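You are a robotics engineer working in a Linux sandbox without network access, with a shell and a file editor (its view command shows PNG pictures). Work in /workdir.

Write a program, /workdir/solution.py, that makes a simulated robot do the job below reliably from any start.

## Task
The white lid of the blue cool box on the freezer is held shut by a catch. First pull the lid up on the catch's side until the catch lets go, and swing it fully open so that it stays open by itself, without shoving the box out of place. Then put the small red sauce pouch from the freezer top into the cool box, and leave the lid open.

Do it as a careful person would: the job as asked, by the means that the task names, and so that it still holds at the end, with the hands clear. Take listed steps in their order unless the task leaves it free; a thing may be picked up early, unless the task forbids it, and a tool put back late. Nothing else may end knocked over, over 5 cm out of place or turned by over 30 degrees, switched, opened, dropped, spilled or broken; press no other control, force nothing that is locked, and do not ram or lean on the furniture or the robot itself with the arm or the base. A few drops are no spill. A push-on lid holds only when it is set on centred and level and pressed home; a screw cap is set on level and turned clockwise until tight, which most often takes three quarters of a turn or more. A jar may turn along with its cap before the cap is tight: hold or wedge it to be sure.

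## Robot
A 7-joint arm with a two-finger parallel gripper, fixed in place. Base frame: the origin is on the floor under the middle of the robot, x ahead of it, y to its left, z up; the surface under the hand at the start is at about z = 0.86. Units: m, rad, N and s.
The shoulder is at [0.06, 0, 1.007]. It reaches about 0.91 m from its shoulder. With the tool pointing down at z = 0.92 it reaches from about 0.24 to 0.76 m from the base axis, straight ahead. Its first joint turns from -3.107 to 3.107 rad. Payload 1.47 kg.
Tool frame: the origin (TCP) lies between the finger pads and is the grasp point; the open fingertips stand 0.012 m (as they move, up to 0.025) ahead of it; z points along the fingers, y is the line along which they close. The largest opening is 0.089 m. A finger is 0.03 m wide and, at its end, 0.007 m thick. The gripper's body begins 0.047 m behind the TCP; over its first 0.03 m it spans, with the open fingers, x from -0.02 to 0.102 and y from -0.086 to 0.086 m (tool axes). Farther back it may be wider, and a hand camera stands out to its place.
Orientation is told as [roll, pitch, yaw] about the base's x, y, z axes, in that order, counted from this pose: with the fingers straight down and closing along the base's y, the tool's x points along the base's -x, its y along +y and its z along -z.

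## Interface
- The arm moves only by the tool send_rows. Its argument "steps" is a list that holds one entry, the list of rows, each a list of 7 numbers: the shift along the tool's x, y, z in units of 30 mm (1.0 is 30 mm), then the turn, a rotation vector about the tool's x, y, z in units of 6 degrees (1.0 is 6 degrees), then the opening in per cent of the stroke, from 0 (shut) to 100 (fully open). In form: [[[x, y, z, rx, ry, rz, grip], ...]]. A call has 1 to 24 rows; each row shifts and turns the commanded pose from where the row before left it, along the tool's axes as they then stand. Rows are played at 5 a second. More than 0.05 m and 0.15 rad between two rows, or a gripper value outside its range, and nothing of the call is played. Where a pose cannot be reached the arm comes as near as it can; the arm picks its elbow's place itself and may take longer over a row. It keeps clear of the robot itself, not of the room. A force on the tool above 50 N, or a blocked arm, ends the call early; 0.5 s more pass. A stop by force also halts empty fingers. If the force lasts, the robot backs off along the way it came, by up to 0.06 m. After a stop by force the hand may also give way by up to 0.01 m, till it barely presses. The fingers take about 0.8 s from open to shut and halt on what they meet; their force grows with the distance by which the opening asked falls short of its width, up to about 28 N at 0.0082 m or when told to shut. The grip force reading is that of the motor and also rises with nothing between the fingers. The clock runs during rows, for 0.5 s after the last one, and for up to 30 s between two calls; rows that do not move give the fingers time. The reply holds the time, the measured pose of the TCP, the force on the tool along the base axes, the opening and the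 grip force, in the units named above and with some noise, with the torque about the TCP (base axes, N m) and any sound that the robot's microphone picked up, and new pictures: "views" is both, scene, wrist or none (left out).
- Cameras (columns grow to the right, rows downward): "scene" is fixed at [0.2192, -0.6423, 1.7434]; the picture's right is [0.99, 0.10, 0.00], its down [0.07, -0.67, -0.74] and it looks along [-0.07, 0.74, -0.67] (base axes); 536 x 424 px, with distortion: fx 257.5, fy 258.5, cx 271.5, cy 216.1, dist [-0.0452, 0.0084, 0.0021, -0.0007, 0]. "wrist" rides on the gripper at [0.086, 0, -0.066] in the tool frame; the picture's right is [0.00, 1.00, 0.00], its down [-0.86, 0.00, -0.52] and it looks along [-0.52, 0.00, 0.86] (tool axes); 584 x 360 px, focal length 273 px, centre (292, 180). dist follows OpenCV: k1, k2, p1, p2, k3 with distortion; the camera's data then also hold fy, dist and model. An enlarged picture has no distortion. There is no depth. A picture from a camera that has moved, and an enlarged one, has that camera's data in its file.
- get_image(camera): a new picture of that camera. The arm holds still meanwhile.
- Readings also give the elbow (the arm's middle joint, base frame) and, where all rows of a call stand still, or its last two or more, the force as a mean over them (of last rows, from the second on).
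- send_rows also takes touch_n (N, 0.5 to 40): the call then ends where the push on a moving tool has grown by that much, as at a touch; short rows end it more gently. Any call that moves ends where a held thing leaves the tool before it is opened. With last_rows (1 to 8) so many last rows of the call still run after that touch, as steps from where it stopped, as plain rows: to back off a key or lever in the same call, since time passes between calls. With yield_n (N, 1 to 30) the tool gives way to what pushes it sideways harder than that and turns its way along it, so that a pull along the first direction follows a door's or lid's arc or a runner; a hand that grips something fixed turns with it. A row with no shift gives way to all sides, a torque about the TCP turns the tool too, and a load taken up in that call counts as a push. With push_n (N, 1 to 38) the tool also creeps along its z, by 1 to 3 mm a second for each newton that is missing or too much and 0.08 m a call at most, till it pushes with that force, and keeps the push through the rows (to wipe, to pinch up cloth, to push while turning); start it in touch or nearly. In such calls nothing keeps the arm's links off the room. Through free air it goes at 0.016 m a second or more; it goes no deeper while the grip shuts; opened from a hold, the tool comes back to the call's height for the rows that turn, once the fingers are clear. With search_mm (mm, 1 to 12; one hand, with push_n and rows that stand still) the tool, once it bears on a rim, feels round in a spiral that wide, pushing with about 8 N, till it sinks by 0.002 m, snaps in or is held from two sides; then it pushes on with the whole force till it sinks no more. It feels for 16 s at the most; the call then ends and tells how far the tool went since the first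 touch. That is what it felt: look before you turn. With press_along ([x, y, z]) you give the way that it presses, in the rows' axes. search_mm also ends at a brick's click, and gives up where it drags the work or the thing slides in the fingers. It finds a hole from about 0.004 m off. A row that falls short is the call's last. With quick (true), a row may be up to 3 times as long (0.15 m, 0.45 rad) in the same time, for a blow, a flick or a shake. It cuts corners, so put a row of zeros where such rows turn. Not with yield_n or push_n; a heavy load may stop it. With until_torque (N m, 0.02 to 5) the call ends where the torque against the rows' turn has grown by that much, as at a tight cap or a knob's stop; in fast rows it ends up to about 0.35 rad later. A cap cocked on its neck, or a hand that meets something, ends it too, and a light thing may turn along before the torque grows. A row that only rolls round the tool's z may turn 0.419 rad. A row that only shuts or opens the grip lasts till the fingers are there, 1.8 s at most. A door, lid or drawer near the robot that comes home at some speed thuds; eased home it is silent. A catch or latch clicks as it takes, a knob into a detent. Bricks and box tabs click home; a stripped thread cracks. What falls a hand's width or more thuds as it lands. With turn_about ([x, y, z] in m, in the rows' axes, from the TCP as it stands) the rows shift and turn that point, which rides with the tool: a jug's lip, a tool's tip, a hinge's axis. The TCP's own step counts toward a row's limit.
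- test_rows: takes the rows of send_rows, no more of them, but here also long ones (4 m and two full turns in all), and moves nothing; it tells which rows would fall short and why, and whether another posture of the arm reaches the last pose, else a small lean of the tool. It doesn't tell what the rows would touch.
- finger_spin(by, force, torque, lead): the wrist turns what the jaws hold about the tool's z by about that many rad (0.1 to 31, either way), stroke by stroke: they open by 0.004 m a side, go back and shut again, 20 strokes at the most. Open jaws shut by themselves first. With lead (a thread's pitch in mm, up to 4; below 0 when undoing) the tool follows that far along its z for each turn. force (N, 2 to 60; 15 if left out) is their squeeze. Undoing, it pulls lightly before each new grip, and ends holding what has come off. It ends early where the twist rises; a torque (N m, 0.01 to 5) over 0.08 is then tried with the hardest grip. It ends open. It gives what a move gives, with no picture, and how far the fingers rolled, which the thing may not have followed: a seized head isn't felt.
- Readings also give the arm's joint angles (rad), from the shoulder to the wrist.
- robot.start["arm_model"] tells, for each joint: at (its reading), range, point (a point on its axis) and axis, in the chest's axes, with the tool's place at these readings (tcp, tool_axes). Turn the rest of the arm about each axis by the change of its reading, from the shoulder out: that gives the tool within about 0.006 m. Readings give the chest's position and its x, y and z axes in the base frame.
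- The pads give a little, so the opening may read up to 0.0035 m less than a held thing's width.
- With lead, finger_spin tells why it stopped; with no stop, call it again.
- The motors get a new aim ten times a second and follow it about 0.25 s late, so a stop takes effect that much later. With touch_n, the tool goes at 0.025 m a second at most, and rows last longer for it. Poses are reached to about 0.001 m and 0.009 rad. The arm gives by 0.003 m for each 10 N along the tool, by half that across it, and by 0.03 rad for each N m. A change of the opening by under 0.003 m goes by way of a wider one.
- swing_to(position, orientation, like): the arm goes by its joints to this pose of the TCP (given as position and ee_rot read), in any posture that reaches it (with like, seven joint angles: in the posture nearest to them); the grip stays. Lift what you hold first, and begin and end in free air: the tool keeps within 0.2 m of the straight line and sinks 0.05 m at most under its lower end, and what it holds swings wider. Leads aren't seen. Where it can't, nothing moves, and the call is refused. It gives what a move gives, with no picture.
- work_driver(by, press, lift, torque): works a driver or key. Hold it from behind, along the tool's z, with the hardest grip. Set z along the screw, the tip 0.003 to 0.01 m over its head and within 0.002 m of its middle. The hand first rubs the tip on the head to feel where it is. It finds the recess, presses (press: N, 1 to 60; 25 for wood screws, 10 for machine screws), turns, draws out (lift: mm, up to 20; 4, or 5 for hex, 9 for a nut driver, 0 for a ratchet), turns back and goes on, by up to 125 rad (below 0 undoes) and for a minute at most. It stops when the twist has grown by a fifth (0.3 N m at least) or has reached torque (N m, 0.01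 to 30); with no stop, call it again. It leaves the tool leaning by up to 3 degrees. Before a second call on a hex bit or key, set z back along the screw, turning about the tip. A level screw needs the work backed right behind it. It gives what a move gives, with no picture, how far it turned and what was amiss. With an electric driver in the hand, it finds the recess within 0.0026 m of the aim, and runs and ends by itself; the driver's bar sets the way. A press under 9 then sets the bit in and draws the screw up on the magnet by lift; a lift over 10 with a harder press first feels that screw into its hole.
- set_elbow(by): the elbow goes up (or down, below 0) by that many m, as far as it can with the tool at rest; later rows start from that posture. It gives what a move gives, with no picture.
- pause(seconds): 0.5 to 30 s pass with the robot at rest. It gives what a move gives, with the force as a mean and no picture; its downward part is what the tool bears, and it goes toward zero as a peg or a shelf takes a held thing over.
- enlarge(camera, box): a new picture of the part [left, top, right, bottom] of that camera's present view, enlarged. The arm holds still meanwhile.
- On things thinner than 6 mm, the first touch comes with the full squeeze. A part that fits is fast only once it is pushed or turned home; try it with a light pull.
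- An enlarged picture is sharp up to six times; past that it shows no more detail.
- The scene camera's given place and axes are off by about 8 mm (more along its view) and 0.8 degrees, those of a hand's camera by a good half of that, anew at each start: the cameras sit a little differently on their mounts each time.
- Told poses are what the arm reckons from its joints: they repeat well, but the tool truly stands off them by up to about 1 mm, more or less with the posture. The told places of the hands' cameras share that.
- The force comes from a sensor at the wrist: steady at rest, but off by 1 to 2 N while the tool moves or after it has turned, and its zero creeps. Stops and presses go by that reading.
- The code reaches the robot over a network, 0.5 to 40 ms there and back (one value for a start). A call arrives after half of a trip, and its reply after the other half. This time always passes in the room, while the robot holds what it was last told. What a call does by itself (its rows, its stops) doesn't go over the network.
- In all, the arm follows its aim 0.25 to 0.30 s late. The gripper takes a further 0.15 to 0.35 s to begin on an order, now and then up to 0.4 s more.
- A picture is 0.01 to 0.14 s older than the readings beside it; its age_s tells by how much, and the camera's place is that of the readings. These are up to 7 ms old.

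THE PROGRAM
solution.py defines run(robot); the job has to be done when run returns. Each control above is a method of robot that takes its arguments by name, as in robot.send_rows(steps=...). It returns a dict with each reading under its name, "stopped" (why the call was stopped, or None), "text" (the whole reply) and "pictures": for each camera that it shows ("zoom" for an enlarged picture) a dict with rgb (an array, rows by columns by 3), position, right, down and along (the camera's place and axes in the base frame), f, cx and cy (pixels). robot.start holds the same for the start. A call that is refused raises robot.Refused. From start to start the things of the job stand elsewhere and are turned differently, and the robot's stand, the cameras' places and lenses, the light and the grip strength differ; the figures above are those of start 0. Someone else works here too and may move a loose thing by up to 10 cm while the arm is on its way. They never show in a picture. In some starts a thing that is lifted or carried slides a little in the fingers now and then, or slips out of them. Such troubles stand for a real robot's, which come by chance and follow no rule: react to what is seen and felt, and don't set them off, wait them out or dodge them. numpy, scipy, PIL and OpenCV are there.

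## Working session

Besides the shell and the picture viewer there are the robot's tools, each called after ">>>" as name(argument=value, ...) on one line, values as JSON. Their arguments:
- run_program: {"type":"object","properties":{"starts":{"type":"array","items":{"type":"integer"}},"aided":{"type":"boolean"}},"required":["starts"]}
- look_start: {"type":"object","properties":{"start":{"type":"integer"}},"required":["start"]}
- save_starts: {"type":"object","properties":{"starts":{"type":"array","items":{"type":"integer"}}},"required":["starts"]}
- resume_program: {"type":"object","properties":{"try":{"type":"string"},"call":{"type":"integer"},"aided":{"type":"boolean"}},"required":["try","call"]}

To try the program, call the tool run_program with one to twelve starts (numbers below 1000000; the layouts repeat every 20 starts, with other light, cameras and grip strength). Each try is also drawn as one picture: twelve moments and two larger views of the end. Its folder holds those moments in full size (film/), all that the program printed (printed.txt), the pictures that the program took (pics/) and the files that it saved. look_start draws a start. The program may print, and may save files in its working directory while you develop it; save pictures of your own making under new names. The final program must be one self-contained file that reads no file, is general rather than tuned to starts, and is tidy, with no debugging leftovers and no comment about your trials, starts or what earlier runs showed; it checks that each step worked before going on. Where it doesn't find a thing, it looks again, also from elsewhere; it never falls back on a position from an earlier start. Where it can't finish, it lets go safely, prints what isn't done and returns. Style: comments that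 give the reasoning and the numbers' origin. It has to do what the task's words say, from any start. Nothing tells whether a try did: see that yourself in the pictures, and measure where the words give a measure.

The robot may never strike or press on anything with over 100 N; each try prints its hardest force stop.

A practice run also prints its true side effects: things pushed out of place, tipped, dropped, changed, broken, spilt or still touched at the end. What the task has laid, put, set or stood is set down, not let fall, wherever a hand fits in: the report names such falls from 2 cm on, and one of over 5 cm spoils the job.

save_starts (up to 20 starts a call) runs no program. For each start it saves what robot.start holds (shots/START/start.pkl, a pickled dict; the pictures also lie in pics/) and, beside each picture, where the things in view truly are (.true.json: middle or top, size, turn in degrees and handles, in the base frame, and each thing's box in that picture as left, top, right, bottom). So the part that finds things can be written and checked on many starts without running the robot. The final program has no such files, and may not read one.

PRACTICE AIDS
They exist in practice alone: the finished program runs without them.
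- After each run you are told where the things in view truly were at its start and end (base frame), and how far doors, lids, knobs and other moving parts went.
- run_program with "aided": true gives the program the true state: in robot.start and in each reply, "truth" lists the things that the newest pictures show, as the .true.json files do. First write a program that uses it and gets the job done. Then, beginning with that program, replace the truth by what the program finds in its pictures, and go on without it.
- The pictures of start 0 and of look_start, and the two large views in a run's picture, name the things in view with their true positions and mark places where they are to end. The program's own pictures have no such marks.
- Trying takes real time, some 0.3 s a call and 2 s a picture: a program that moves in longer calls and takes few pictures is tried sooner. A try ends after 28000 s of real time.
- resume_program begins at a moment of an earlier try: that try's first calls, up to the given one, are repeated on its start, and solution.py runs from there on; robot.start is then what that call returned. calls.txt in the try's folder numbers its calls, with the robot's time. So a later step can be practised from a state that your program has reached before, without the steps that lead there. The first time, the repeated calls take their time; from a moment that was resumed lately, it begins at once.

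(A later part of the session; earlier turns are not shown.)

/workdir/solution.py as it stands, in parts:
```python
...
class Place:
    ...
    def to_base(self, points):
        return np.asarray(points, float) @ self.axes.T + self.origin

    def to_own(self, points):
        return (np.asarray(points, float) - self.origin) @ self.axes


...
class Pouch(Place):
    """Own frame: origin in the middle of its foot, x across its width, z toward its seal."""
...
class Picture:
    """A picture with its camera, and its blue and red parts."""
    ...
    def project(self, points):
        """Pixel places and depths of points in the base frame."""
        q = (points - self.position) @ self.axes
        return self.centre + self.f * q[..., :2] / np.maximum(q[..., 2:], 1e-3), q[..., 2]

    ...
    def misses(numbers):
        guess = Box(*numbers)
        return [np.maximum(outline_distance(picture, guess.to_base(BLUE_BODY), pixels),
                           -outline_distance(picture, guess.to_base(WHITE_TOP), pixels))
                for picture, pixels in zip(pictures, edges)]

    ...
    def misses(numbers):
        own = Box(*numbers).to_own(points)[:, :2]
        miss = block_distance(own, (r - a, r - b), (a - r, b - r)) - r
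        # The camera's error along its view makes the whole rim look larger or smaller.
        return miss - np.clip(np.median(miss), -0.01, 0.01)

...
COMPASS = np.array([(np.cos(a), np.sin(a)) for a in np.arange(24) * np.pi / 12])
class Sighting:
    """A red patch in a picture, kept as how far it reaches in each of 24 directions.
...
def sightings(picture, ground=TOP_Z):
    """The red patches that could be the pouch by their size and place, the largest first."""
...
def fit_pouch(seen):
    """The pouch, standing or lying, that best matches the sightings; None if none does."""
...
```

```bash
cd /workdir && cat src/a_head.py src/c_arm.py; cat dev/t14.py; cat dev/t11.py | head -40
```

```text
"""Open the cool box by the tab of its lid, then put the red sauce pouch inside it.

The box and the pouch are located by fitting their shapes to the blue and the red in the
pictures. Every move is first played on a model of the arm and checked for room. The last
millimetres to the lid's tab and to the box's floor are found by touch.
"""
from itertools import islice, product

import cv2
import numpy as np
from scipy import ndimage
from scipy.optimize import least_squares
from scipy.spatial.transform import Rotation

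TOP_Z = 0.86                # the freezer top, from the robot's description
UP = np.array([0.0, 0.0, 1.0])
TOOL_DOWN = np.diag([-1.0, 1.0, -1.0])      # the tool's axes where ee_rot reads zero

# The cool box, measured by triangulation, in its own frame: origin on the freezer top under
# its middle, x along the hinge, y from the catch toward the hinge, z up.
BOX_FOOT = (0.176, 0.121, 0.030)    # half length, half depth and corner radius at the foot
BOX_BAND = (0.1855, 0.128, 0.037)   # the same at the white band under the rim
BAND_Z, RIM_Z, LID_Z = 0.254, 0.290, 0.363      # band's lower edge, rim, top of the shut lid
BLUE_RIM = (0.170, 0.113, 0.025)    # the blue strip on the rim, which the shut lid hides
CAVITY = (0.158, 0.102)             # half sizes inside, taken halfway down the tapered liner
FLOOR_Z = 0.030                     # the floor inside
HINGE = np.array([0.0, 0.130, 0.291])
LID_OPEN = np.radians(105)          # where the lid rests against its stop

# The pouch's outline, fitted to pictures from all round: height, half width, half thickness.
POUCH_RINGS = ((0.002, 0.033, 0.018), (0.025, 0.031, 0.018),
               (0.105, 0.042, 0.004), (0.118, 0.037, 0.002))

# The hand, in the tool frame, from the robot's description.
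STROKE = 0.089
TIP = 0.025                         # the shut fingertips stand this far ahead of the TCP
CAMERA_AT = np.array([0.086, 0.0, -0.066])
CAMERA_AXES = np.array([[0.0, 1.0, 0.0], [-0.855, 0.0, -0.518], [-0.518, 0.0, 0.855]]).T


class Stuck(Exception):
    """A step cannot be finished; the text says why."""


# ---------------------------------------------------------------- geometry

def unit(v):
    v = np.asarray(v, float)
    return v / np.linalg.norm(v)


def turn(axis, angle):
    return Rotation.from_rotvec(unit(axis) * angle).as_matrix()


def rotvec(R):
    return Rotation.from_matrix(R).as_rotvec()


def frame(z, x):
    """Axes with z as given and x as near as can be to the one given."""
    z = unit(z)
    x = unit(np.asarray(x, float) - z * np.dot(z, x))
    return np.column_stack([x, np.cross(z, x), z])


def ring(shape, z):
    """Points round a level rectangle with rounded corners, about 1 cm apart."""
    a, b, r = shape
    arcs = []
    for k, (sx, sy) in enumerate(((1, 1), (-1, 1), (-1, -1), (1, -1))):
        t = (k + np.linspace(0, 1, 7)) * np.pi / 2
        arcs.append(np.column_stack([sx * (a - r) + r * np.cos(t), sy * (b - r) + r * np.sin(t)]))
    sides = [np.linspace(arcs[k][-1], arcs[(k + 1) % 4][0], 24) for k in range(4)]
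    xy = np.vstack(arcs + sides)
    return np.column_stack([xy, np.full(len(xy), z)])


def block_points(low, high, step=0.022):
    """A grid of points that fills a block."""
    axes = [np.linspace(a, b, int(np.ceil((b - a) / step)) + 1) for a, b in zip(low, high)]
    return np.array(list(product(*axes)))


def block_distance(points, low, high):
    """Signed distance from each point to a block."""
    d = np.maximum(np.subtract(low, points), np.subtract(points, high))
    return np.linalg.norm(np.maximum(d, 0), axis=-1) + np.minimum(d.max(-1), 0)


class Place:
    """Where a thing is: its origin and its axes in the base frame."""

    def __init__(self, origin, axes):
        self.origin, self.axes = np.asarray(origin, float), axes

    def to_base(self, points):
        return np.asarray(points, float) @ self.axes.T + self.origin

    def to_own(self, points):
        return (np.asarray(points, float) - self.origin) @ self.axes


class Box(Place):
    def __init__(self, x, y, yaw):
        super().__init__([x, y, TOP_Z], turn(UP, yaw))
        self.numbers = np.array([x, y, yaw])

    def contains(self, point):
        x, y, z = self.to_own(point)
        return abs(x) < BOX_BAND[0] and abs(y) < BOX_BAND[1] and z < RIM_Z

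    def distance_from(self, other):
        """The farthest that any part of the rim lies from its place on the other box."""
        rim = ring(BOX_BAND, RIM_Z)
        return np.linalg.norm(self.to_base(rim) - other.to_base(rim), axis=1).max()


class Pouch(Place):
    """Own frame: origin in the middle of its foot, x across its width, z toward its seal."""

    # Each ring is a lens: pointed at the side seams, thickest in the middle.
    POINTS = np.array([(a * u, b * v, z) for z, a, b in POUCH_RINGS
                       for u, v in ((1, 0), (0.55, 0.75), (0, 1), (-0.55, 0.75),
                                    (-1, 0), (-0.55, -0.75), (0, -1), (0.55, -0.75))])
    MIDDLE = np.array([0.0, 0.0, 0.06])

    def __init__(self, x, y, yaw, lying):
        """x and y are those of its middle. Lying on a face, its wedge tips it by 9 degrees."""
        axes = turn(UP, yaw) @ turn([1, 0, 0], np.radians(99) if lying else 0.0)
        depth = ((self.POINTS - self.MIDDLE) @ axes[2]).min()
        self.middle = np.array([x, y, TOP_Z - depth + (0.0 if lying else 0.002)])
        super().__init__(self.middle - axes @ self.MIDDLE, axes)
        self.numbers, self.lying = np.array([x, y, yaw]), lying


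# ---------------------------------------------------------------- the arm and the room

# The rigid part of the hand, measured in enlarged pictures: body, its thicker back, the block
# opposite the camera, the camera, its stalk, and the knob on the flange.
HAND_BODY = np.vstack([
    block_points((-0.027, -0.052, -0.09), (0.027, 0.052, -0.047)),
    block_points((-0.038, -0.050, -0.15), (0.038, 0.050, -0.11)),
    block_points((-0.056, -0.020, -0.12), (-0.036, 0.020, -0.08)),
    block_points((0.075, -0.014, -0.10), (0.105, 0.014, -0.063)),
    [(0.06, 0, -0.115), (0, -0.056, -0.167), (0, 0.056, -0.167)]])


def hand_points(gap):
    """Points that outline the hand at this opening. The fingers draw back as they open."""
    share = gap / STROKE
    tip = TIP - 0.013 * share ** 2.5
    finger = block_points((-0.016, gap / 2, tip - 0.044), (0.016, gap / 2 + 0.012, tip))
    knuckle = np.array([0.0, 0.053 + 0.4 * gap, -0.04 - 0.026 * share ** 2])
    link = np.linspace((0, gap / 2 + 0.014, tip - 0.044), knuckle, 3)
    side = np.vstack([finger, link, [knuckle - (0, 0, 0.015)]])
    return np.vstack([HAND_BODY, side, side * [1, -1, 1]])


class Room:
    """What a move has to keep clear of: a level, and the box with its lid and handle."""

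    def __init__(self, level, box, lid_open):
        self.level, self.box, self.lid_open = level, box, lid_open

    def distance(self, points):
        own = self.box.to_own(points)
        a, b, _ = BOX_BAND
        taper = np.interp(own[:, 2], [0, BAND_Z], [b - BOX_FOOT[1], 0])
        # The carrying handle hangs folded back, round the hinge side.
        body = np.minimum(block_distance(own, (-a, -b, -1), (a, b, RIM_Z)) + taper,
                          block_distance(own, (-0.205, -0.02, 0.2), (0.205, 0.19, 0.26)))
        if self.lid_open:
            inside = block_distance(own, (-CAVITY[0], -CAVITY[1], -1), (*CAVITY, 2))
            body = np.maximum(body, -inside)
            own = (own - HINGE) @ turn([-1, 0, 0], LID_OPEN) + HINGE
        lid = block_distance(own, (-a, -b - 0.01, RIM_Z), (a, b, LID_Z))
        return np.minimum(points[:, 2] - self.level, np.minimum(body, lid))


class ArmModel:
    """The arm's kinematics, from the model that the robot hands out at the start."""

    def __init__(self, start):
        model = start["arm_model"]
        chest = Place(start["chest position"], np.array(start["chest axes"]).T)
        self.zero, self.limits = np.array(model["at"]), np.array(model["range"])
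        self.points = chest.to_base(model["point"])
        self.axes = np.array([unit(chest.axes @ axis) for axis in model["axis"]])
        self.tcp = chest.to_base(model["tcp"])
        self.tool = chest.axes @ np.array(model["tool_axes"]).T
        self.shoulder = self.points[0]

    def pose(self, joints):
        """The tool's place and axes, and each joint's point and axis."""
        turns = Rotation.from_rotvec(self.axes * (joints - self.zero)[:, None]).as_matrix()
        R, shift, points, axes = np.eye(3), np.zeros(3), [], []
        for point, axis, joint_turn in zip(self.points, self.axes, turns):
            points.append(R @ point + shift)
            axes.append(R @ axis)
            R = R @ joint_turn
            shift = points[-1] - R @ point
        return R @ self.tcp + shift, R @ self.tool, np.array(points), np.array(axes)

    def solve(self, joints, p, R, free=np.ones(7)):
        """The joints that reach a pose by the least motion, as the robot's rows do; or None."""
        for _ in range(25):
            tcp, tool, points, axes = self.pose(joints)
            error = np.concatenate([p - tcp, rotvec(R @ tool.T)])
            if np.abs(error).max() < 5e-4:
                return joints
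            J = np.vstack([np.cross(axes, tcp - points).T, axes.T]) * free
            step = J.T @ np.linalg.solve(J @ J.T + 1e-4 * np.eye(6), error)
            joints = joints + step / max(1.0, np.abs(step).max() / 0.6)
        return None

    def usable(self, joints):
        """Well inside the joints' ranges, the elbow neither stretched (0.4 rad) nor folded."""
        return (joints is not None and 0.6 < joints[3] < 2.5
                and (joints > self.limits[:, 0] + 0.15).all()
                and (joints < self.limits[:, 1] - 0.15).all())

    def posture(self, p, R):
        """The posture for a pose with the elbow straight up (joint 3 at zero), or None.

        It keeps the arm's links highest above the freezer and the things on it.
        """
        wrist = p - 0.247 * R[:, 2] - self.shoulder
        if np.linalg.norm(wrist) > 0.73:        # upper arm, forearm and wrist offset in a line
            return None
        for roll in (0.0, 1.3, -1.3):
            seed = np.array([np.arctan2(wrist[1], wrist[0]), -0.2, 0.0, 1.1, roll, 1.1, 0.0])
            x = self.pose(seed)[1].T @ R[:, 0]
            seed[6] = np.arctan2(x[1], x[0])
            joints = self.solve(seed, p, R, free=np.array([1, 1, 0, 1, 1, 1, 1]))
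            if joints is not None:
                joints = (joints + np.pi) % (2 * np.pi) - np.pi
                if self.usable(joints) and abs(joints[4]) < 2.3:
                    return joints
        return None

    def clearance(self, joints, room, hand):
        """The least room left by the hand's points and by balls that fill wrist and forearm."""
        tcp, tool, points, axes = self.pose(joints)
        elbow, wrist = points[3], points[5]
        balls = [(tcp - back * tool[:, 2], 0.042) for back in (0.18, 0.22, 0.26)]
        balls += [((tcp - 0.235 * tool[:, 2] + wrist) / 2, 0.045), (elbow, 0.09)]
        balls += [(wrist + side * axes[5], 0.045) for side in (-0.04, 0.0, 0.04)]
        balls += [(wrist - back * axes[4], 0.06) for back in np.arange(0.07, 0.34, 0.05)]
        middles, radii = zip(*balls)
        return min((room.distance(np.array(middles)) - radii).min(),
                   room.distance(hand @ tool.T + tcp).min())

    def play(self, joints, way, room, hand):
        """The least room along straight moves through the poses (-1 where the arm cannot)."""
        least = np.inf
        for p, R in steps_through(*self.pose(joints)[:2], way, 0.025, 0.12):
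            after = self.solve(joints, p, R)
            # A leap of the joints for so short a step means a posture close to singular.
            if not self.usable(after) or np.abs(after - joints).max() > 0.45:
                return -1.0
            joints = after
            least = min(least, self.clearance(joints, room, hand))
        return least


def steps_through(p, R, way, longest, widest):
    """Poses along straight moves through a list of poses, no farther apart than given."""
    for next_p, next_R in way:
        twist = rotvec(R.T @ next_R)
        count = int(np.ceil(max(np.linalg.norm(next_p - p) / longest,
                                np.linalg.norm(twist) / widest, 1e-6)))
        for share in np.arange(1, count + 1) / count:
            yield p + share * (next_p - p), R @ Rotation.from_rotvec(share * twist).as_matrix()
        p, R = next_p, next_R


def viewing_pose(target, along, distance):
    """The tool's pose in which the hand's camera, upright, looks along a line at the target."""
    along = unit(along)
    right = unit(np.cross(along, UP))
    R = np.column_stack([right, np.cross(along, right), along]) @ CAMERA_AXES.T
    return target - distance * along - R @ CAMERA_AT, R


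class Arm:
    """The robot's controls, in poses of the base frame."""

    def __init__(self, robot):
        self.robot, self.model = robot, ArmModel(robot.start)
        self.opening = min(robot.start["finger_gap"], STROKE)
        self.note(robot.start)

    def note(self, reply, aim=None):
        """Take in a reply. Rows go on from the pose last asked for, if the arm got there."""
        self.reply, self.joints = reply, np.array(reply["joint angles"])
        self.p = np.array(reply["position"])
        self.R = Rotation.from_euler("xyz", reply["ee_rot"]).as_matrix() @ TOOL_DOWN
        if aim is not None and not reply["stopped"] and self.is_at(*aim, 0.005):
            self.p, self.R = aim
        return reply

    def is_at(self, p, R, tolerance):
        return (np.linalg.norm(p - self.p) < tolerance
                and np.linalg.norm(rotvec(self.R.T @ R)) < 8 * tolerance)

    @property
    def gap(self):
        return self.reply["finger_gap"]

    @property
    def hand(self):
        return hand_points(self.opening)

    def rows(self, rows, aim, **options):
        percent = min(100.0, 100 * self.opening / STROKE)
        steps = [[[*map(float, row), percent] for row in rows]]
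        return self.note(self.robot.send_rows(steps=steps, **options), aim)

    def glide(self, way, speed=0.12, **options):
        """Move straight through the poses. Returns why the robot stopped short, or None."""
        poses = list(steps_through(self.p, self.R, way, speed / 5, min(0.12, speed)))
        for first in range(0, len(poses), 24):
            p, R, rows = self.p, self.R, []
            for next_p, next_R in poses[first:first + 24]:
                rows.append([*(R.T @ (next_p - p) / 0.03), *np.degrees(rotvec(R.T @ next_R)) / 6])
                p, R = next_p, next_R
            stopped = self.rows(rows, (p, R), **options)["stopped"]
            if stopped:
                return stopped
            if not self.is_at(p, R, 0.015):
                return "the arm fell short"
        return None

    def shift(self, by, **options):
        return self.glide([(self.p + by, self.R)], **options)

    def fingers(self, opening):
        """Open or shut, and wait for it: the gripper may take 0.75 s to begin."""
        self.opening = opening
        self.rows(np.zeros((4, 6)), (self.p, self.R))

    def force(self):
        """The force on the tool at rest, where the sensor is steady."""
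        reply = self.note(self.robot.pause(seconds=0.6), (self.p, self.R))
        return np.array(reply.get("mean force", reply["ft_force"]))

    def look(self, camera="wrist"):
        """A picture at rest; the short wait makes up for its being older than the readings."""
        if camera == "wrist":
            self.note(self.robot.pause(seconds=0.5), (self.p, self.R))
        return Picture(self.robot.get_image(camera=camera)["pictures"][camera])

    def route(self, goal, room):
        """Postures through which the joints can turn evenly to the goal with room, or None."""
        model, hand = self.model, self.hand
        wanted = min(0.035, *(model.clearance(q, room, hand) - 0.004
                              for q in (self.joints, goal)))

        def detours(joints):
            """Postures a little way off: drawn back, or raised and drawn in toward the base."""
            p, R = model.pose(joints)[:2]
            inward = unit((model.shoulder - p) * [1, 1, 0])
            for by in (-0.08 * R[:, 2], 0.1 * UP + 0.05 * inward, 0.2 * UP + 0.12 * inward,
                       0.12 * UP + 0.2 * inward):
                via = model.solve(joints, p + by, R)
                if model.usable(via):
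                    yield [via]

        def clear(a, b):
            count = int(np.abs(b - a).max() / 0.06) + 2
            return all(model.clearance(q, room, hand) >= wanted for q in np.linspace(a, b, count))

        options = product([[], *detours(self.joints)], [[], *detours(goal)])
        for first, last in sorted(options, key=lambda vias: len(vias[0] + vias[1])):
            stops = [self.joints, *first, *last, goal]
            if all(clear(a, b) for a, b in zip(stops, stops[1:])):
                return stops
        return None

    def travel(self, goal, room):
        """Go to a posture through free air. Returns whether the arm is there."""
        stops = self.route(goal, room)
        if stops is None:
            return False
        # Short swings leave the robot no freedom to stray from the route that was checked.
        for a, b in zip(stops, stops[1:]):
            for joints in np.linspace(a, b, int(np.abs(b - a).max() / 0.7) + 2)[1:]:
                p, R = self.model.pose(joints)[:2]
                angles = Rotation.from_matrix(R @ TOOL_DOWN).as_euler("xyz")
                try:
                    stopped = self.note(self.robot.swing_to(
                        position=p.tolist(), orientation=angles.tolist(), like=joints.tolist()),
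                        (p, R))["stopped"]
                except self.robot.Refused:      # the straight way may still be open
                    stopped = (self.model.play(self.joints, [(p, R)], room, self.hand) < 0.02
                               or self.glide([(p, R)]))
                if stopped or np.abs(self.joints - joints).max() > 0.4:
                    return False
        return True

    def travel_to_first(self, poses, room):
        """Go to the first pose that is in reach with 25 mm of room. Returns whether one was."""
        for p, R in poses:
            goal = self.model.posture(p, R)
            if (goal is not None and self.model.clearance(goal, room, self.hand) > 0.025
                    and self.travel(goal, room)):
                return True
        return False
import sys,json,cv2,numpy as np
sys.path.insert(0,'/workdir'); sys.path.insert(0,'/workdir/dev')
from solution import *
from t11 import load
np.set_printoptions(precision=3,suppress=True,linewidth=200)
for run,ns in (('022_start100',(49,55,60)),('022_start100',(75,81,86)),('022_start103',(49,55,60)),('022_start103',(77,83,88)),('022_start103',(208,213,218))):
    seen=[]; print(run)
    for n in ns:
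        P=load('runs/%s/pics/%03d_wrist.png'%(run,n)); f=sightings(P); print(n,P.position,[(s.area,s.point.round(3).tolist(),round(float(s.span),3)) for s in f])
        seen+=f[:1]; p=fit_pouch(seen); print('  ',p and (p.numbers,p.lying,[(round(s.misses(p).min()),round(s.misses(p).mean())) for s in seen]))
import glob,re,json,sys
exec(''.join(open('src/'+f).read() for f in ('a_head.py','b_sight.py')))
np.set_printoptions(precision=1,suppress=True,linewidth=160)
def load(f):
    d=json.load(open(f[:-4]+'.json')); d['rgb']=cv2.imread(f)[...,::-1]; return Picture(d)
def truebox(run):
    m=re.findall(r'>> fit_box \S+ \[(.*?)\] (\S+) ERR \[(.*?)\]',open(run+'/log.txt').read())[-1]
    e=np.array(m[2].split(),float); return Box(*(np.array(m[0].split(),float)-e[:2]/1000),np.radians(float(m[1])-e[2]))
if __name__=='__main__':
  rng=np.random.default_rng(0)
  for run in sorted(glob.glob('runs/011_*')+glob.glob('runs/013_*')):
    f=sorted(glob.glob(run+'/pics/*wrist.png'))[-1 if '011' in run else -2]; P=load(f); b=truebox(run)
    o=fit_rim(P,b); ok=0;none=0
    for k in range(20):
        a=rng.uniform(0,7); g=Box(*(b.numbers+[.1*np.cos(a),.1*np.sin(a),rng.uniform(-.3,.3)]))
        r=fit_rim(P,g); none+=r is None; ok+=r is not None and np.abs(r.to_base(WHITE_TOP)-b.to_base(WHITE_TOP)).max()<.015
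    fl=TOP_Z+FLOOR_Z; S=[s for s in sightings(P,fl) if b.contains(s.point)]
    print(run[5:],P.blue.sum(),o and np.array([*b.to_own(o.origin)[:2]*1000,np.degrees(o.numbers[2]-b.numbers[2])]),'from afar ok',ok,'none',none,'| pouch',[(s.area,round(s.span,3)) for s in S])
```

```bash
cd /workdir && ls runs | wc -l; ls runs | tr '\n' ' '; echo; ls runs/022_start100 runs/022_start100/pics | head -60; python dev/t14.py; nproc
```

```text
104
002_start1 003_start0 004_start0 005_start0 006_start12 007_start1 007_start13 007_start15 007_start19 007_start3 007_start4 007_start5 007_start8 008_start0 008_start1 008_start19 009_start0 009_start1 009_start19 009_start5 010_start0 010_start1 010_start16 011_start22 011_start23 011_start24 011_start25 011_start26 011_start27 011_start28 011_start29 011_start30 011_start31 012_start40 012_start41 012_start45 012_start53 012_start56 012_start59 013_start42 013_start43 013_start44 013_start46 013_start47 013_start48 013_start49 013_start50 013_start51 013_start52 013_start54 013_start56 014_start24 014_start50 014_start60 014_start61 014_start62 014_start63 014_start64 014_start65 014_start66 014_start67 014_start68 014_start69 015_start62 015_start70 015_start71 015_start74 016_start62 016_start70 016_start71 016_start74 017_start62 017_start70 018_start62 018_start70 018_start71 019_start62 019_start70 019_start71 019_start74 020_start55 020_start62 020_start65 020_start70 020_start71 020_start74 021_start55 021_start62 021_start64 021_start65 021_start70 021_start71 021_start72 021_start79 022_start100 022_start101 022_start102 022_start103 022_start104 022_start105 022_start106 022_start107 022_start108 022_start109 
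runs/022_start100:
calls.txt
film
film.png
pics
printed.txt
solution.py

runs/022_start100/pics:
000_scene.json
000_scene.png
000_wrist.json
000_wrist.png
004_wrist.json
004_wrist.png
005_scene.json
005_scene.png
014_wrist.json
014_wrist.png
020_wrist.json
020_wrist.png
042_wrist.json
042_wrist.png
049_wrist.json
049_wrist.png
055_wrist.json
055_wrist.png
060_wrist.json
060_wrist.png
068_wrist.json
068_wrist.png
075_wrist.json
075_wrist.png
081_wrist.json
081_wrist.png
086_wrist.json
086_wrist.png
094_wrist.json
094_wrist.png
101_wrist.json
101_wrist.png
107_wrist.json
107_wrist.png
111_wrist.json
111_wrist.png
118_wrist.json
118_wrist.png
125_wrist.json
125_wrist.png
131_wrist.json
131_wrist.png
135_wrist.json
135_wrist.png
142_wrist.json
142_wrist.png
149_wrist.json
149_wrist.png
154_wrist.json
154_wrist.png
159_wrist.json
022_start100
49 [0.623 0.107 1.284] [(485, [0.506, 0.096, 0.905], 0.1)]
   (array([0.52 , 0.097, 0.374]), False, [(-2, 1)])
55 [0.624 0.068 1.125] [(2711, [0.502, 0.092, 0.905], 0.138)]
   (array([0.52 , 0.095, 0.329]), False, [(-4, 2), (-8, -3)])
60 [0.616 0.083 1.071] [(4798, [0.493, 0.088, 0.905], 0.158)]
   None
022_start100
75 [0.623 0.107 1.284] [(472, [0.507, 0.096, 0.905], 0.1)]
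   (array([0.52 , 0.097, 0.374]), False, [(-3, 2)])
81 [0.624 0.068 1.125] [(2650, [0.502, 0.091, 0.905], 0.139)]
   (array([0.52 , 0.095, 3.47 ]), False, [(-4, 2), (-9, -3)])
86 [0.615 0.084 1.072] [(4721, [0.493, 0.088, 0.905], 0.158)]
   None
022_start103
49 [ 0.577 -0.321  1.285] [(425, [0.471, -0.277, 0.905], 0.094)]
   (array([ 0.479, -0.282, -1.344]), False, [(-7, 3)])
55 [ 0.498 -0.366  1.139] [(2182, [0.467, -0.27, 0.905], 0.123)]
   (array([ 0.476, -0.284,  1.694]), False, [(-2, 4), (-6, -1)])
60 [ 0.487 -0.37   1.081] [(4549, [0.467, -0.253, 0.905], 0.153)]
   None
022_start103
77 [ 0.561 -0.339  1.284] [(492, [0.473, -0.277, 0.905], 0.093)]
   (array([ 0.478, -0.284,  1.714]), False, [(-4, 3)])
83 [ 0.49  -0.37   1.139] [(2412, [0.468, -0.266, 0.905], 0.13)]
   (array([ 0.476, -0.284,  1.691]), False, [(-2, 3), (-5, -3)])
88 [ 0.487 -0.369  1.081] [(4494, [0.467, -0.253, 0.905], 0.154)]
   None
022_start103
208 [ 0.56  -0.34   1.285] [(496, [0.473, -0.278, 0.905], 0.093)]
   (array([ 0.479, -0.285,  1.721]), False, [(-4, 3)])
213 [ 0.492 -0.37   1.139] [(2330, [0.468, -0.266, 0.905], 0.129)]
   (array([ 0.477, -0.284,  1.695]), False, [(-2, 3), (-5, -2)])
218 [ 0.487 -0.369  1.081] [(4483, [0.467, -0.255, 0.905], 0.149)]
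   (array([ 0.476, -0.283,  1.685]), False, [(-3, 3), (-4, -2), (-9, -3)])
2
```

```bash
cd /workdir && cat > dev/t18.py <<'EOF'
import sys,json,glob,pickle,cv2,numpy as np
sys.path.insert(0,'/workdir')
from solution import *
import solution as S
np.set_printoptions(precision=3,suppress=True,linewidth=200)
def load(f):
    d=json.load(open(f[:-4]+'.json')); d['rgb']=cv2.imread(f)[...,::-1]; return Picture(d)
out=[]
for run in sorted(glob.glob('runs/01[1-9]_*')+glob.glob('runs/02*')):
    fs=sorted(glob.glob(run+'/pics/*_wrist.png')); J=[json.load(open(f[:-4]+'.json')) for f in fs]
    P=[np.array(j['position']) for j in J]; A=[np.array(j['along']) for j in J]
    n=[int(f.split('/')[-1][:3]) for f in fs]; k=0
    for i in range(2,len(fs)):
        d=np.linalg.norm(P[i]-P[i-1])
        if P[i][2]<1.11 and 0.04<d<0.09 and P[i-1][2]>P[i][2] and n[i]-n[i-1]<8 and P[i-2][2]>1.19 and k<3:
            seen=[]
            for f in fs[i-2:i+1]:
                s=sightings(load(f))
                if s: seen.append(s[0])
            if len(seen)==3:
                k+=1
                for s in seen:
                    for a in ('bluish','deep_blue','blue','red','hidden'): delattr(s.picture,a)
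                out.append((run,n[i-2:i+1],seen))
pickle.dump(out,open('dev/triples.pkl','wb')); print(len(out))
EOF
time python dev/t18.py
```

```text
137
real	0m14.044s
user	0m14.572s
sys	0m0.362s
```

```bash
cd /workdir && cat > dev/t19.py <<'EOF'
import sys,pickle,numpy as np
sys.path.insert(0,'/workdir')
from solution import *
import solution as S
np.set_printoptions(precision=3,suppress=True,linewidth=200)
T=pickle.load(open('dev/triples.pkl','rb'))
old=Sighting.misses
def new(self,pouch):
    pixels,depth=self.picture.project(pouch.to_base(Pouch.POINTS))
    e=pixels@COMPASS.T
    miss=(e.max(0)-self.extent)*depth[e.argmax(0)]/self.picture.f*1000
    return np.where(self.own,miss,np.minimum(miss,0))
Sighting.agrees=lambda s,p:True
rows=[]
for run,ns,seen in T:
    Sighting.misses=old; p=fit_pouch(seen); a=[s.misses(p) for s in seen]
    b=[new(s,p) for s in seen]
    k=a[2].argmin()
    rows.append((min(x.min() for x in a),run[5:],ns,p.lying,[round(x.min(),1) for x in a],[round(x.mean(),1) for x in a],[round(x.min(),1) for x in b],int(k),bool(seen[2].own[k])))
for r in sorted(rows)[:50]: print(*r[1:])
print(np.percentile([r[0] for r in rows],[0,10,25,50,75,100]))
EOF
time python dev/t19.py | sed 's/np.float64//g'
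```

```text
022_start100 [75, 81, 86] False [(-5.2), (-8.2), (-13.2)] [(1.7), (-2.8), (-4.7)] [(-5.7), (-7.3), (-11.4)] 4 False
022_start100 [49, 55, 60] False [(-5.0), (-8.1), (-13.1)] [(1.5), (-2.9), (-4.7)] [(-5.5), (-7.3), (-11.3)] 4 False
022_start100 [101, 107, 111] False [(-5.3), (-7.9), (-12.6)] [(1.8), (-2.8), (-4.7)] [(-5.9), (-7.1), (-10.9)] 5 False
022_start103 [104, 110, 115] False [(-3.1), (-4.7), (-11.9)] [(2.6), (-2.0), (-4.5)] [(-3.5), (-5.3), (-10.0)] 7 True
022_start103 [77, 83, 88] False [(-2.5), (-4.8), (-11.5)] [(3.3), (-2.6), (-4.3)] [(-2.8), (-5.3), (-9.7)] 7 True
022_start103 [49, 55, 60] False [(-2.5), (-5.9), (-11.4)] [(4.0), (-1.0), (-4.1)] [(-2.8), (-5.7), (-9.6)] 6 True
017_start70 [88, 93, 97] False [(-4.2), (-9.3), (-5.1)] [(1.3), (-2.7), (-1.3)] [(-4.8), (-7.0), (-6.0)] 12 False
013_start44 [61, 67, 72] False [(-8.7), (-3.3), (-2.8)] [(-0.5), (1.4), (1.1)] [(-10.0), (-3.8), (-3.4)] 21 True
019_start70 [174, 180, 184] True [(-4.3), (-5.4), (-8.5)] [(-0.4), (-1.1), (4.0)] [(-4.2), (-5.8), (-6.2)] 11 True
011_start29 [49, 55, 58] False [(-8.2), (-3.6), (-4.3)] [(-2.4), (0.2), (-0.4)] [(-7.4), (-4.0), (-5.0)] 0 True
016_start62 [151, 158, 162] True [(-5.8), (-7.0), (-8.2)] [(-0.5), (-3.0), (-3.2)] [(-5.4), (-6.3), (-7.0)] 23 True
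022_start106 [63, 69, 74] False [(-8.1), (-3.5), (-3.2)] [(-2.2), (0.0), (-0.2)] [(-7.0), (-3.4), (-3.6)] 11 True
016_start62 [124, 131, 135] True [(-5.6), (-6.5), (-7.9)] [(-0.4), (-2.9), (-3.1)] [(-5.3), (-5.8), (-6.8)] 23 True
020_start65 [96, 102, 106] True [(-4.6), (-7.8), (-7.9)] [(-1.9), (-3.2), (-3.3)] [(-4.6), (-9.3), (-9.9)] 8 True
013_start48 [62, 68, 73] False [(-7.6), (-4.3), (-3.1)] [(-1.7), (2.3), (1.0)] [(-6.4), (-4.9), (-3.7)] 0 True
014_start60 [59, 66, 71] False [(-2.5), (-4.9), (-7.4)] [(1.9), (-1.4), (-2.4)] [(-2.7), (-4.4), (-6.4)] 3 False
019_start74 [91, 97, 101] True [(-6.1), (-4.8), (-7.4)] [(-2.3), (-2.1), (-2.3)] [(-5.8), (-4.5), (-5.4)] 0 True
012_start53 [50, 55, 60] False [(-2.8), (-6.9), (-7.4)] [(1.3), (-2.7), (-3.1)] [(-2.4), (-6.1), (-6.3)] 4 True
013_start46 [61, 67, 72] False [(-7.2), (-3.8), (-4.3)] [(-2.6), (-0.1), (-0.7)] [(-6.3), (-4.4), (-5.0)] 12 True
021_start65 [98, 103, 108] True [(-3.4), (-7.2), (-7.2)] [(-0.6), (-2.2), (-2.5)] [(-3.5), (-8.5), (-9.4)] 8 True
021_start79 [48, 54, 59] False [(-7.2), (-5.3), (-3.1)] [(4.3), (-1.4), (3.1)] [(-6.2), (-4.6), (-3.9)] 14 True
012_start59 [49, 55, 60] False [(-7.0), (-3.1), (-2.6)] [(2.2), (-0.1), (4.4)] [(-6.0), (-2.8), (-3.1)] 14 True
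019_start62 [134, 139, 144] True [(-5.9), (-4.8), (-6.8)] [(-2.1), (-2.2), (-2.2)] [(-5.6), (-4.7), (-4.4)] 0 True
018_start62 [134, 139, 144] True [(-5.5), (-4.9), (-6.8)] [(-1.7), (-2.1), (3.3)] [(-5.3), (-4.6), (-4.7)] 0 True
022_start108 [50, 56, 60] False [(-6.7), (-2.5), (-2.3)] [(-1.8), (1.4), (1.4)] [(-7.8), (-2.9), (-2.4)] 11 True
021_start72 [142, 146, 151] True [(-4.4), (-6.6), (-6.6)] [(-2.0), (-2.2), (-2.4)] [(-4.2), (-8.0), (-8.5)] 8 True
014_start66 [51, 57, 62] False [(-6.6), (-2.9), (-2.3)] [(-2.4), (0.8), (0.7)] [(-7.7), (-3.2), (-2.7)] 12 True
014_start65 [79, 85, 89] False [(-6.0), (-6.4), (-6.6)] [(4.2), (-2.6), (-2.2)] [(-6.6), (-5.7), (-5.8)] 11 True
012_start45 [47, 53, 58] False [(-6.6), (-5.7), (-5.7)] [(1.5), (-2.6), (-2.4)] [(-7.2), (-5.0), (-6.0)] 11 True
013_start51 [49, 54, 58] False [(-6.5), (-3.3), (-1.8)] [(-1.1), (1.0), (0.6)] [(-5.5), (-2.9), (-2.1)] 1 True
018_start62 [94, 99, 104] True [(-6.2), (-5.4), (-6.4)] [(-2.5), (-2.7), (-2.8)] [(-6.7), (-6.6), (-6.5)] 0 True
020_start55 [125, 129, 134] False [(-6.3), (-4.3), (-3.0)] [(-1.9), (0.7), (0.6)] [(-5.8), (-3.8), (-2.6)] 11 True
021_start62 [98, 102, 107] True [(-6.2), (-5.8), (-6.2)] [(-2.7), (-2.3), (-2.7)] [(-6.6), (-5.8), (-5.9)] 0 True
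022_start101 [62, 67, 71] False [(-4.8), (-5.9), (-6.2)] [(-2.6), (-2.7), (-3.3)] [(-5.3), (-6.7), (-7.4)] 15 True
020_start65 [47, 53, 58] False [(-5.1), (-5.6), (-6.2)] [(1.5), (-2.4), (-2.2)] [(-5.6), (-5.0), (-5.4)] 11 True
019_start62 [178, 184, 189] True [(-3.8), (-6.1), (-6.1)] [(-1.3), (-2.7), (-3.0)] [(-3.9), (-6.5), (-6.3)] 17 True
014_start65 [48, 54, 59] False [(-4.8), (-5.5), (-6.1)] [(1.6), (-2.5), (-2.2)] [(-5.2), (-5.0), (-5.3)] 11 True
014_start65 [120, 124, 129] False [(-6.1), (-5.2), (-6.0)] [(0.4), (0.4), (1.5)] [(-6.7), (-4.5), (-5.1)] 1 True
012_start56 [49, 56, 61] False [(-3.3), (-4.3), (-6.0)] [(2.4), (-0.7), (-0.8)] [(-3.8), (-3.4), (-4.2)] 12 True
021_start65 [48, 54, 59] False [(-4.7), (-5.4), (-6.0)] [(1.5), (-2.4), (-2.2)] [(-5.1), (-4.8), (-5.3)] 11 True
020_start62 [93, 98, 102] True [(-6.0), (-5.5), (-5.3)] [(-2.4), (-2.7), (-3.0)] [(-6.4), (-6.6), (-6.8)] 4 True
012_start56 [88, 95, 100] False [(-3.0), (-4.7), (-5.9)] [(2.6), (-0.8), (-1.0)] [(-3.5), (-3.6), (-4.1)] 12 True
012_start56 [68, 75, 80] False [(-3.3), (-5.0), (-5.9)] [(2.6), (-0.8), (-1.0)] [(-3.8), (-3.8), (-4.1)] 12 True
011_start26 [67, 73, 77] False [(-5.9), (-4.3), (-3.0)] [(-2.0), (0.0), (-0.3)] [(-5.6), (-4.3), (-3.6)] 12 True
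022_start105 [53, 59, 64] False [(-2.9), (-5.1), (-5.7)] [(2.5), (-2.8), (-2.7)] [(-3.2), (-5.5), (-6.8)] 2 True
013_start56 [49, 56, 61] False [(-3.3), (-5.0), (-5.7)] [(2.3), (-0.8), (-0.8)] [(-3.7), (-3.8), (-4.1)] 12 True
014_start61 [63, 68, 72] False [(-5.7), (-2.2), (-2.5)] [(-1.6), (-0.3), (-0.4)] [(-6.2), (-2.6), (-2.9)] 0 True
021_start71 [140, 146, 151] True [(-5.5), (-3.2), (-2.3)] [(-1.6), (-0.7), (-0.1)] [(-5.5), (-3.3), (-2.2)] 23 True
014_start24 [89, 95, 99] False [(-5.5), (-4.1), (-3.5)] [(-1.3), (-0.6), (-1.0)] [(-4.6), (-4.1), (-3.8)] 11 True
019_start71 [136, 141, 146] True [(-5.5), (-2.4), (-3.4)] [(-0.2), (-0.0), (5.6)] [(-5.4), (-3.1), (-2.5)] 12 True
[-13.222  -7.703  -6.156  -4.644  -3.634  -1.924]
real	0m10.814s
user	0m10.992s
sys	0m0.026s
```

```bash
cd /workdir && cat > dev/t20.py <<'EOF'
import sys,pickle,json,numpy as np,cv2
sys.path.insert(0,'/workdir')
from solution import *
T=pickle.load(open('dev/triples.pkl','rb'))
def load(f):
    d=json.load(open(f[:-4]+'.json')); d['rgb']=cv2.imread(f)[...,::-1]; return Picture(d)
Sighting.agrees=lambda s,p:True
tiles=[]
for want in ('022_start100','022_start103','022_start106'):
    run,ns,seen=[t for t in T if want in t[0]][0]; p=fit_pouch(seen); row=[]
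    print(run,p.numbers)
    for n,s in zip(ns,seen):
        f='%s/pics/%03d_wrist.png'%(run,n); im=cv2.imread(f); P=load(f)
        px,_=P.project(p.to_base(Pouch.POINTS)); c=(px.min(0)+px.max(0))/2; k=3; h=75
        im=cv2.resize(im,None,fx=k,fy=k,interpolation=cv2.INTER_CUBIC)
        m=cv2.resize(P.red.astype(np.uint8),None,fx=k,fy=k,interpolation=cv2.INTER_NEAREST)
        cs,_=cv2.findContours(m,cv2.RETR_EXTERNAL,cv2.CHAIN_APPROX_NONE); cv2.drawContours(im,cs,-1,(255,255,0),1)
        cv2.polylines(im,[cv2.convexHull((px*k).astype(np.int32))],True,(0,255,0),1)
        row.append(cv2.getRectSubPix(im,(2*h*k,2*h*k),tuple(map(float,c*k))))
    tiles.append(np.hstack(row))
cv2.imwrite('dev/m.png',np.vstack(tiles))
EOF
python dev/t20.py
```

```text
runs/022_start100 [0.52034684 0.09440523 0.318407  ]
runs/022_start103 [ 0.47581848 -0.2841039   1.68054136]
runs/022_start106 [ 0.12793848 -0.39831344  0.43762729]
```

View /workdir/dev/m.png

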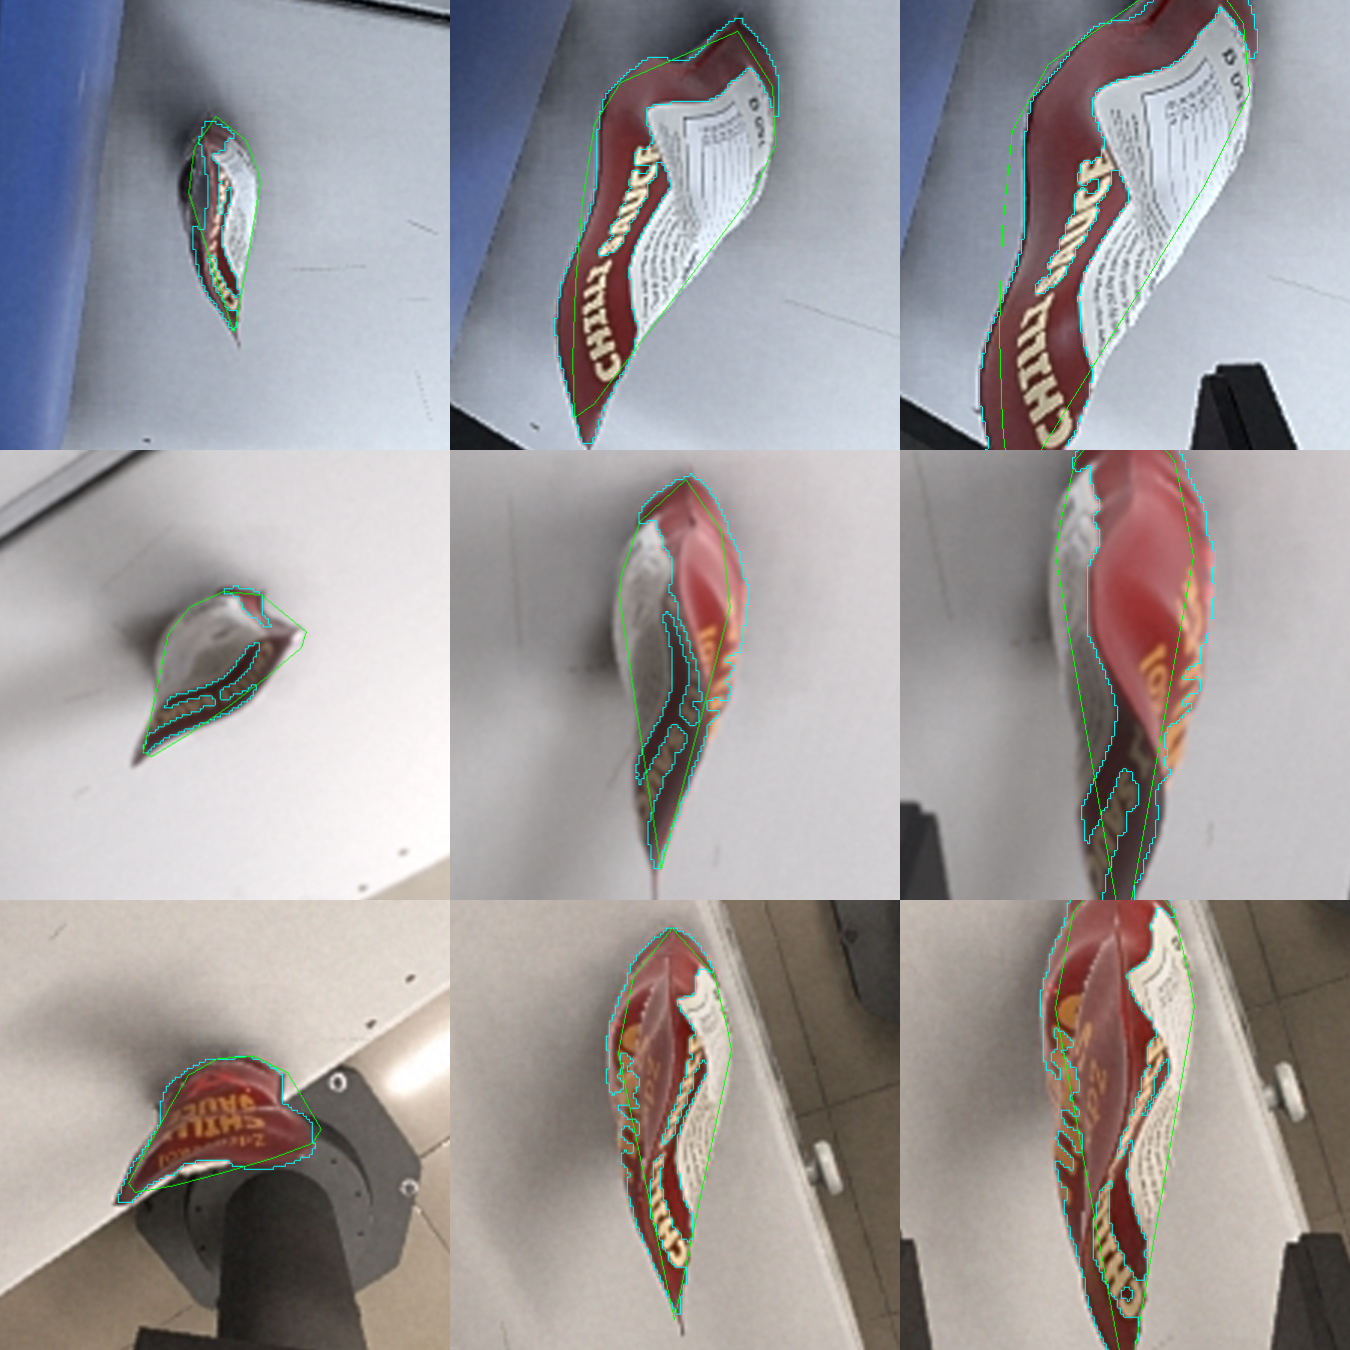

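```bash
cd /workdir && cat > dev/t21.py <<'EOF'
import sys,pickle,copy,numpy as np
sys.path.insert(0,'/workdir')
from solution import *
np.set_printoptions(precision=3,suppress=True,linewidth=200)
T=pickle.load(open('dev/triples.pkl','rb'))
def new(self,pouch):
    pixels,depth=self.picture.project(pouch.to_base(Pouch.POINTS))
    e=pixels@COMPASS.T
    miss=(e.max(0)-self.extent)*depth[e.argmax(0)]/self.picture.f*1000
    return np.where(self.own,miss,np.minimum(miss,0))
old=Sighting.misses
Sighting.agrees=lambda s,p:True
rng=np.random.default_rng(0)
Sighting.misses=new
base=[]; 
for run,ns,seen in T:
    Sighting.misses=old; q=fit_pouch(seen)
    Sighting.misses=new; p=fit_pouch(seen)
    base.append((run,p,min(s.misses(p).min() for s in seen),max(s.misses(p).mean() for s in seen),np.linalg.norm(p.middle-q.middle),p.lying==q.lying))
print('min',np.sort([b[2] for b in base])[:10],'mean',np.sort([b[3] for b in base])[-5:],'shift',np.sort([b[4] for b in base])[-5:],all(b[5] for b in base))
res=[]
for (run,ns,seen),b in list(zip(T,base)):
    p=b[1]
    if p.lying: continue
    for d in (.01,.02,.03,.05):
        a=rng.uniform(0,7); v=d*np.array([np.cos(a),np.sin(a),0]); cut=rng.integers(1,3)
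        ss=copy.deepcopy(seen)
        for s in ss[:cut]: s.picture.position=s.picture.position+v; s.point=s.point+v
        f=fit_pouch(ss); e=p.to_own(f.middle)[:2]
        res.append((d,min(s.misses(f).min() for s in ss),abs(e[0]),abs(e[1]),f.lying,abs(np.degrees(np.arcsin(np.sin(f.numbers[2]-p.numbers[2]))))))
res=np.array(res)
for tol in (11,14,16,18):
    for d in (.01,.02,.03,.05):
        r=res[(res[:,0]==d)]; ok=r[r[:,1]>-tol]
        print(tol,d,len(ok),'/',len(r),ok[:,2:].max(0) if len(ok) else '')
EOF
time python dev/t21.py
```

```text
min [-11.549 -11.452 -11.095 -10.49  -10.225 -10.031 -10.024  -9.884  -9.559  -8.217] mean [5.635 5.656 5.82  7.529 9.35 ] shift [0.001 0.001 0.001 0.001 0.002] True
11 0.01 96 / 116 [0.009 0.008 0.    6.731]
11 0.02 9 / 116 [0.018 0.009 0.    5.516]
11 0.03 0 / 116 
11 0.05 0 / 116 
14 0.01 111 / 116 [0.009 0.008 0.    6.731]
14 0.02 22 / 116 [0.018 0.011 0.    7.254]
14 0.03 0 / 116 
14 0.05 0 / 116 
16 0.01 114 / 116 [0.009 0.008 0.    6.731]
16 0.02 39 / 116 [0.018 0.015 0.    7.254]
16 0.03 1 / 116 [0.025 0.01  0.    1.948]
16 0.05 0 / 116 
18 0.01 115 / 116 [0.009 0.008 0.    6.731]
18 0.02 67 / 116 [0.018 0.017 0.    7.296]
18 0.03 6 / 116 [ 0.027  0.013  0.    10.389]
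18 0.05 0 / 116 
real	0m54.724s
user	0m54.846s
sys	0m0.040s
```

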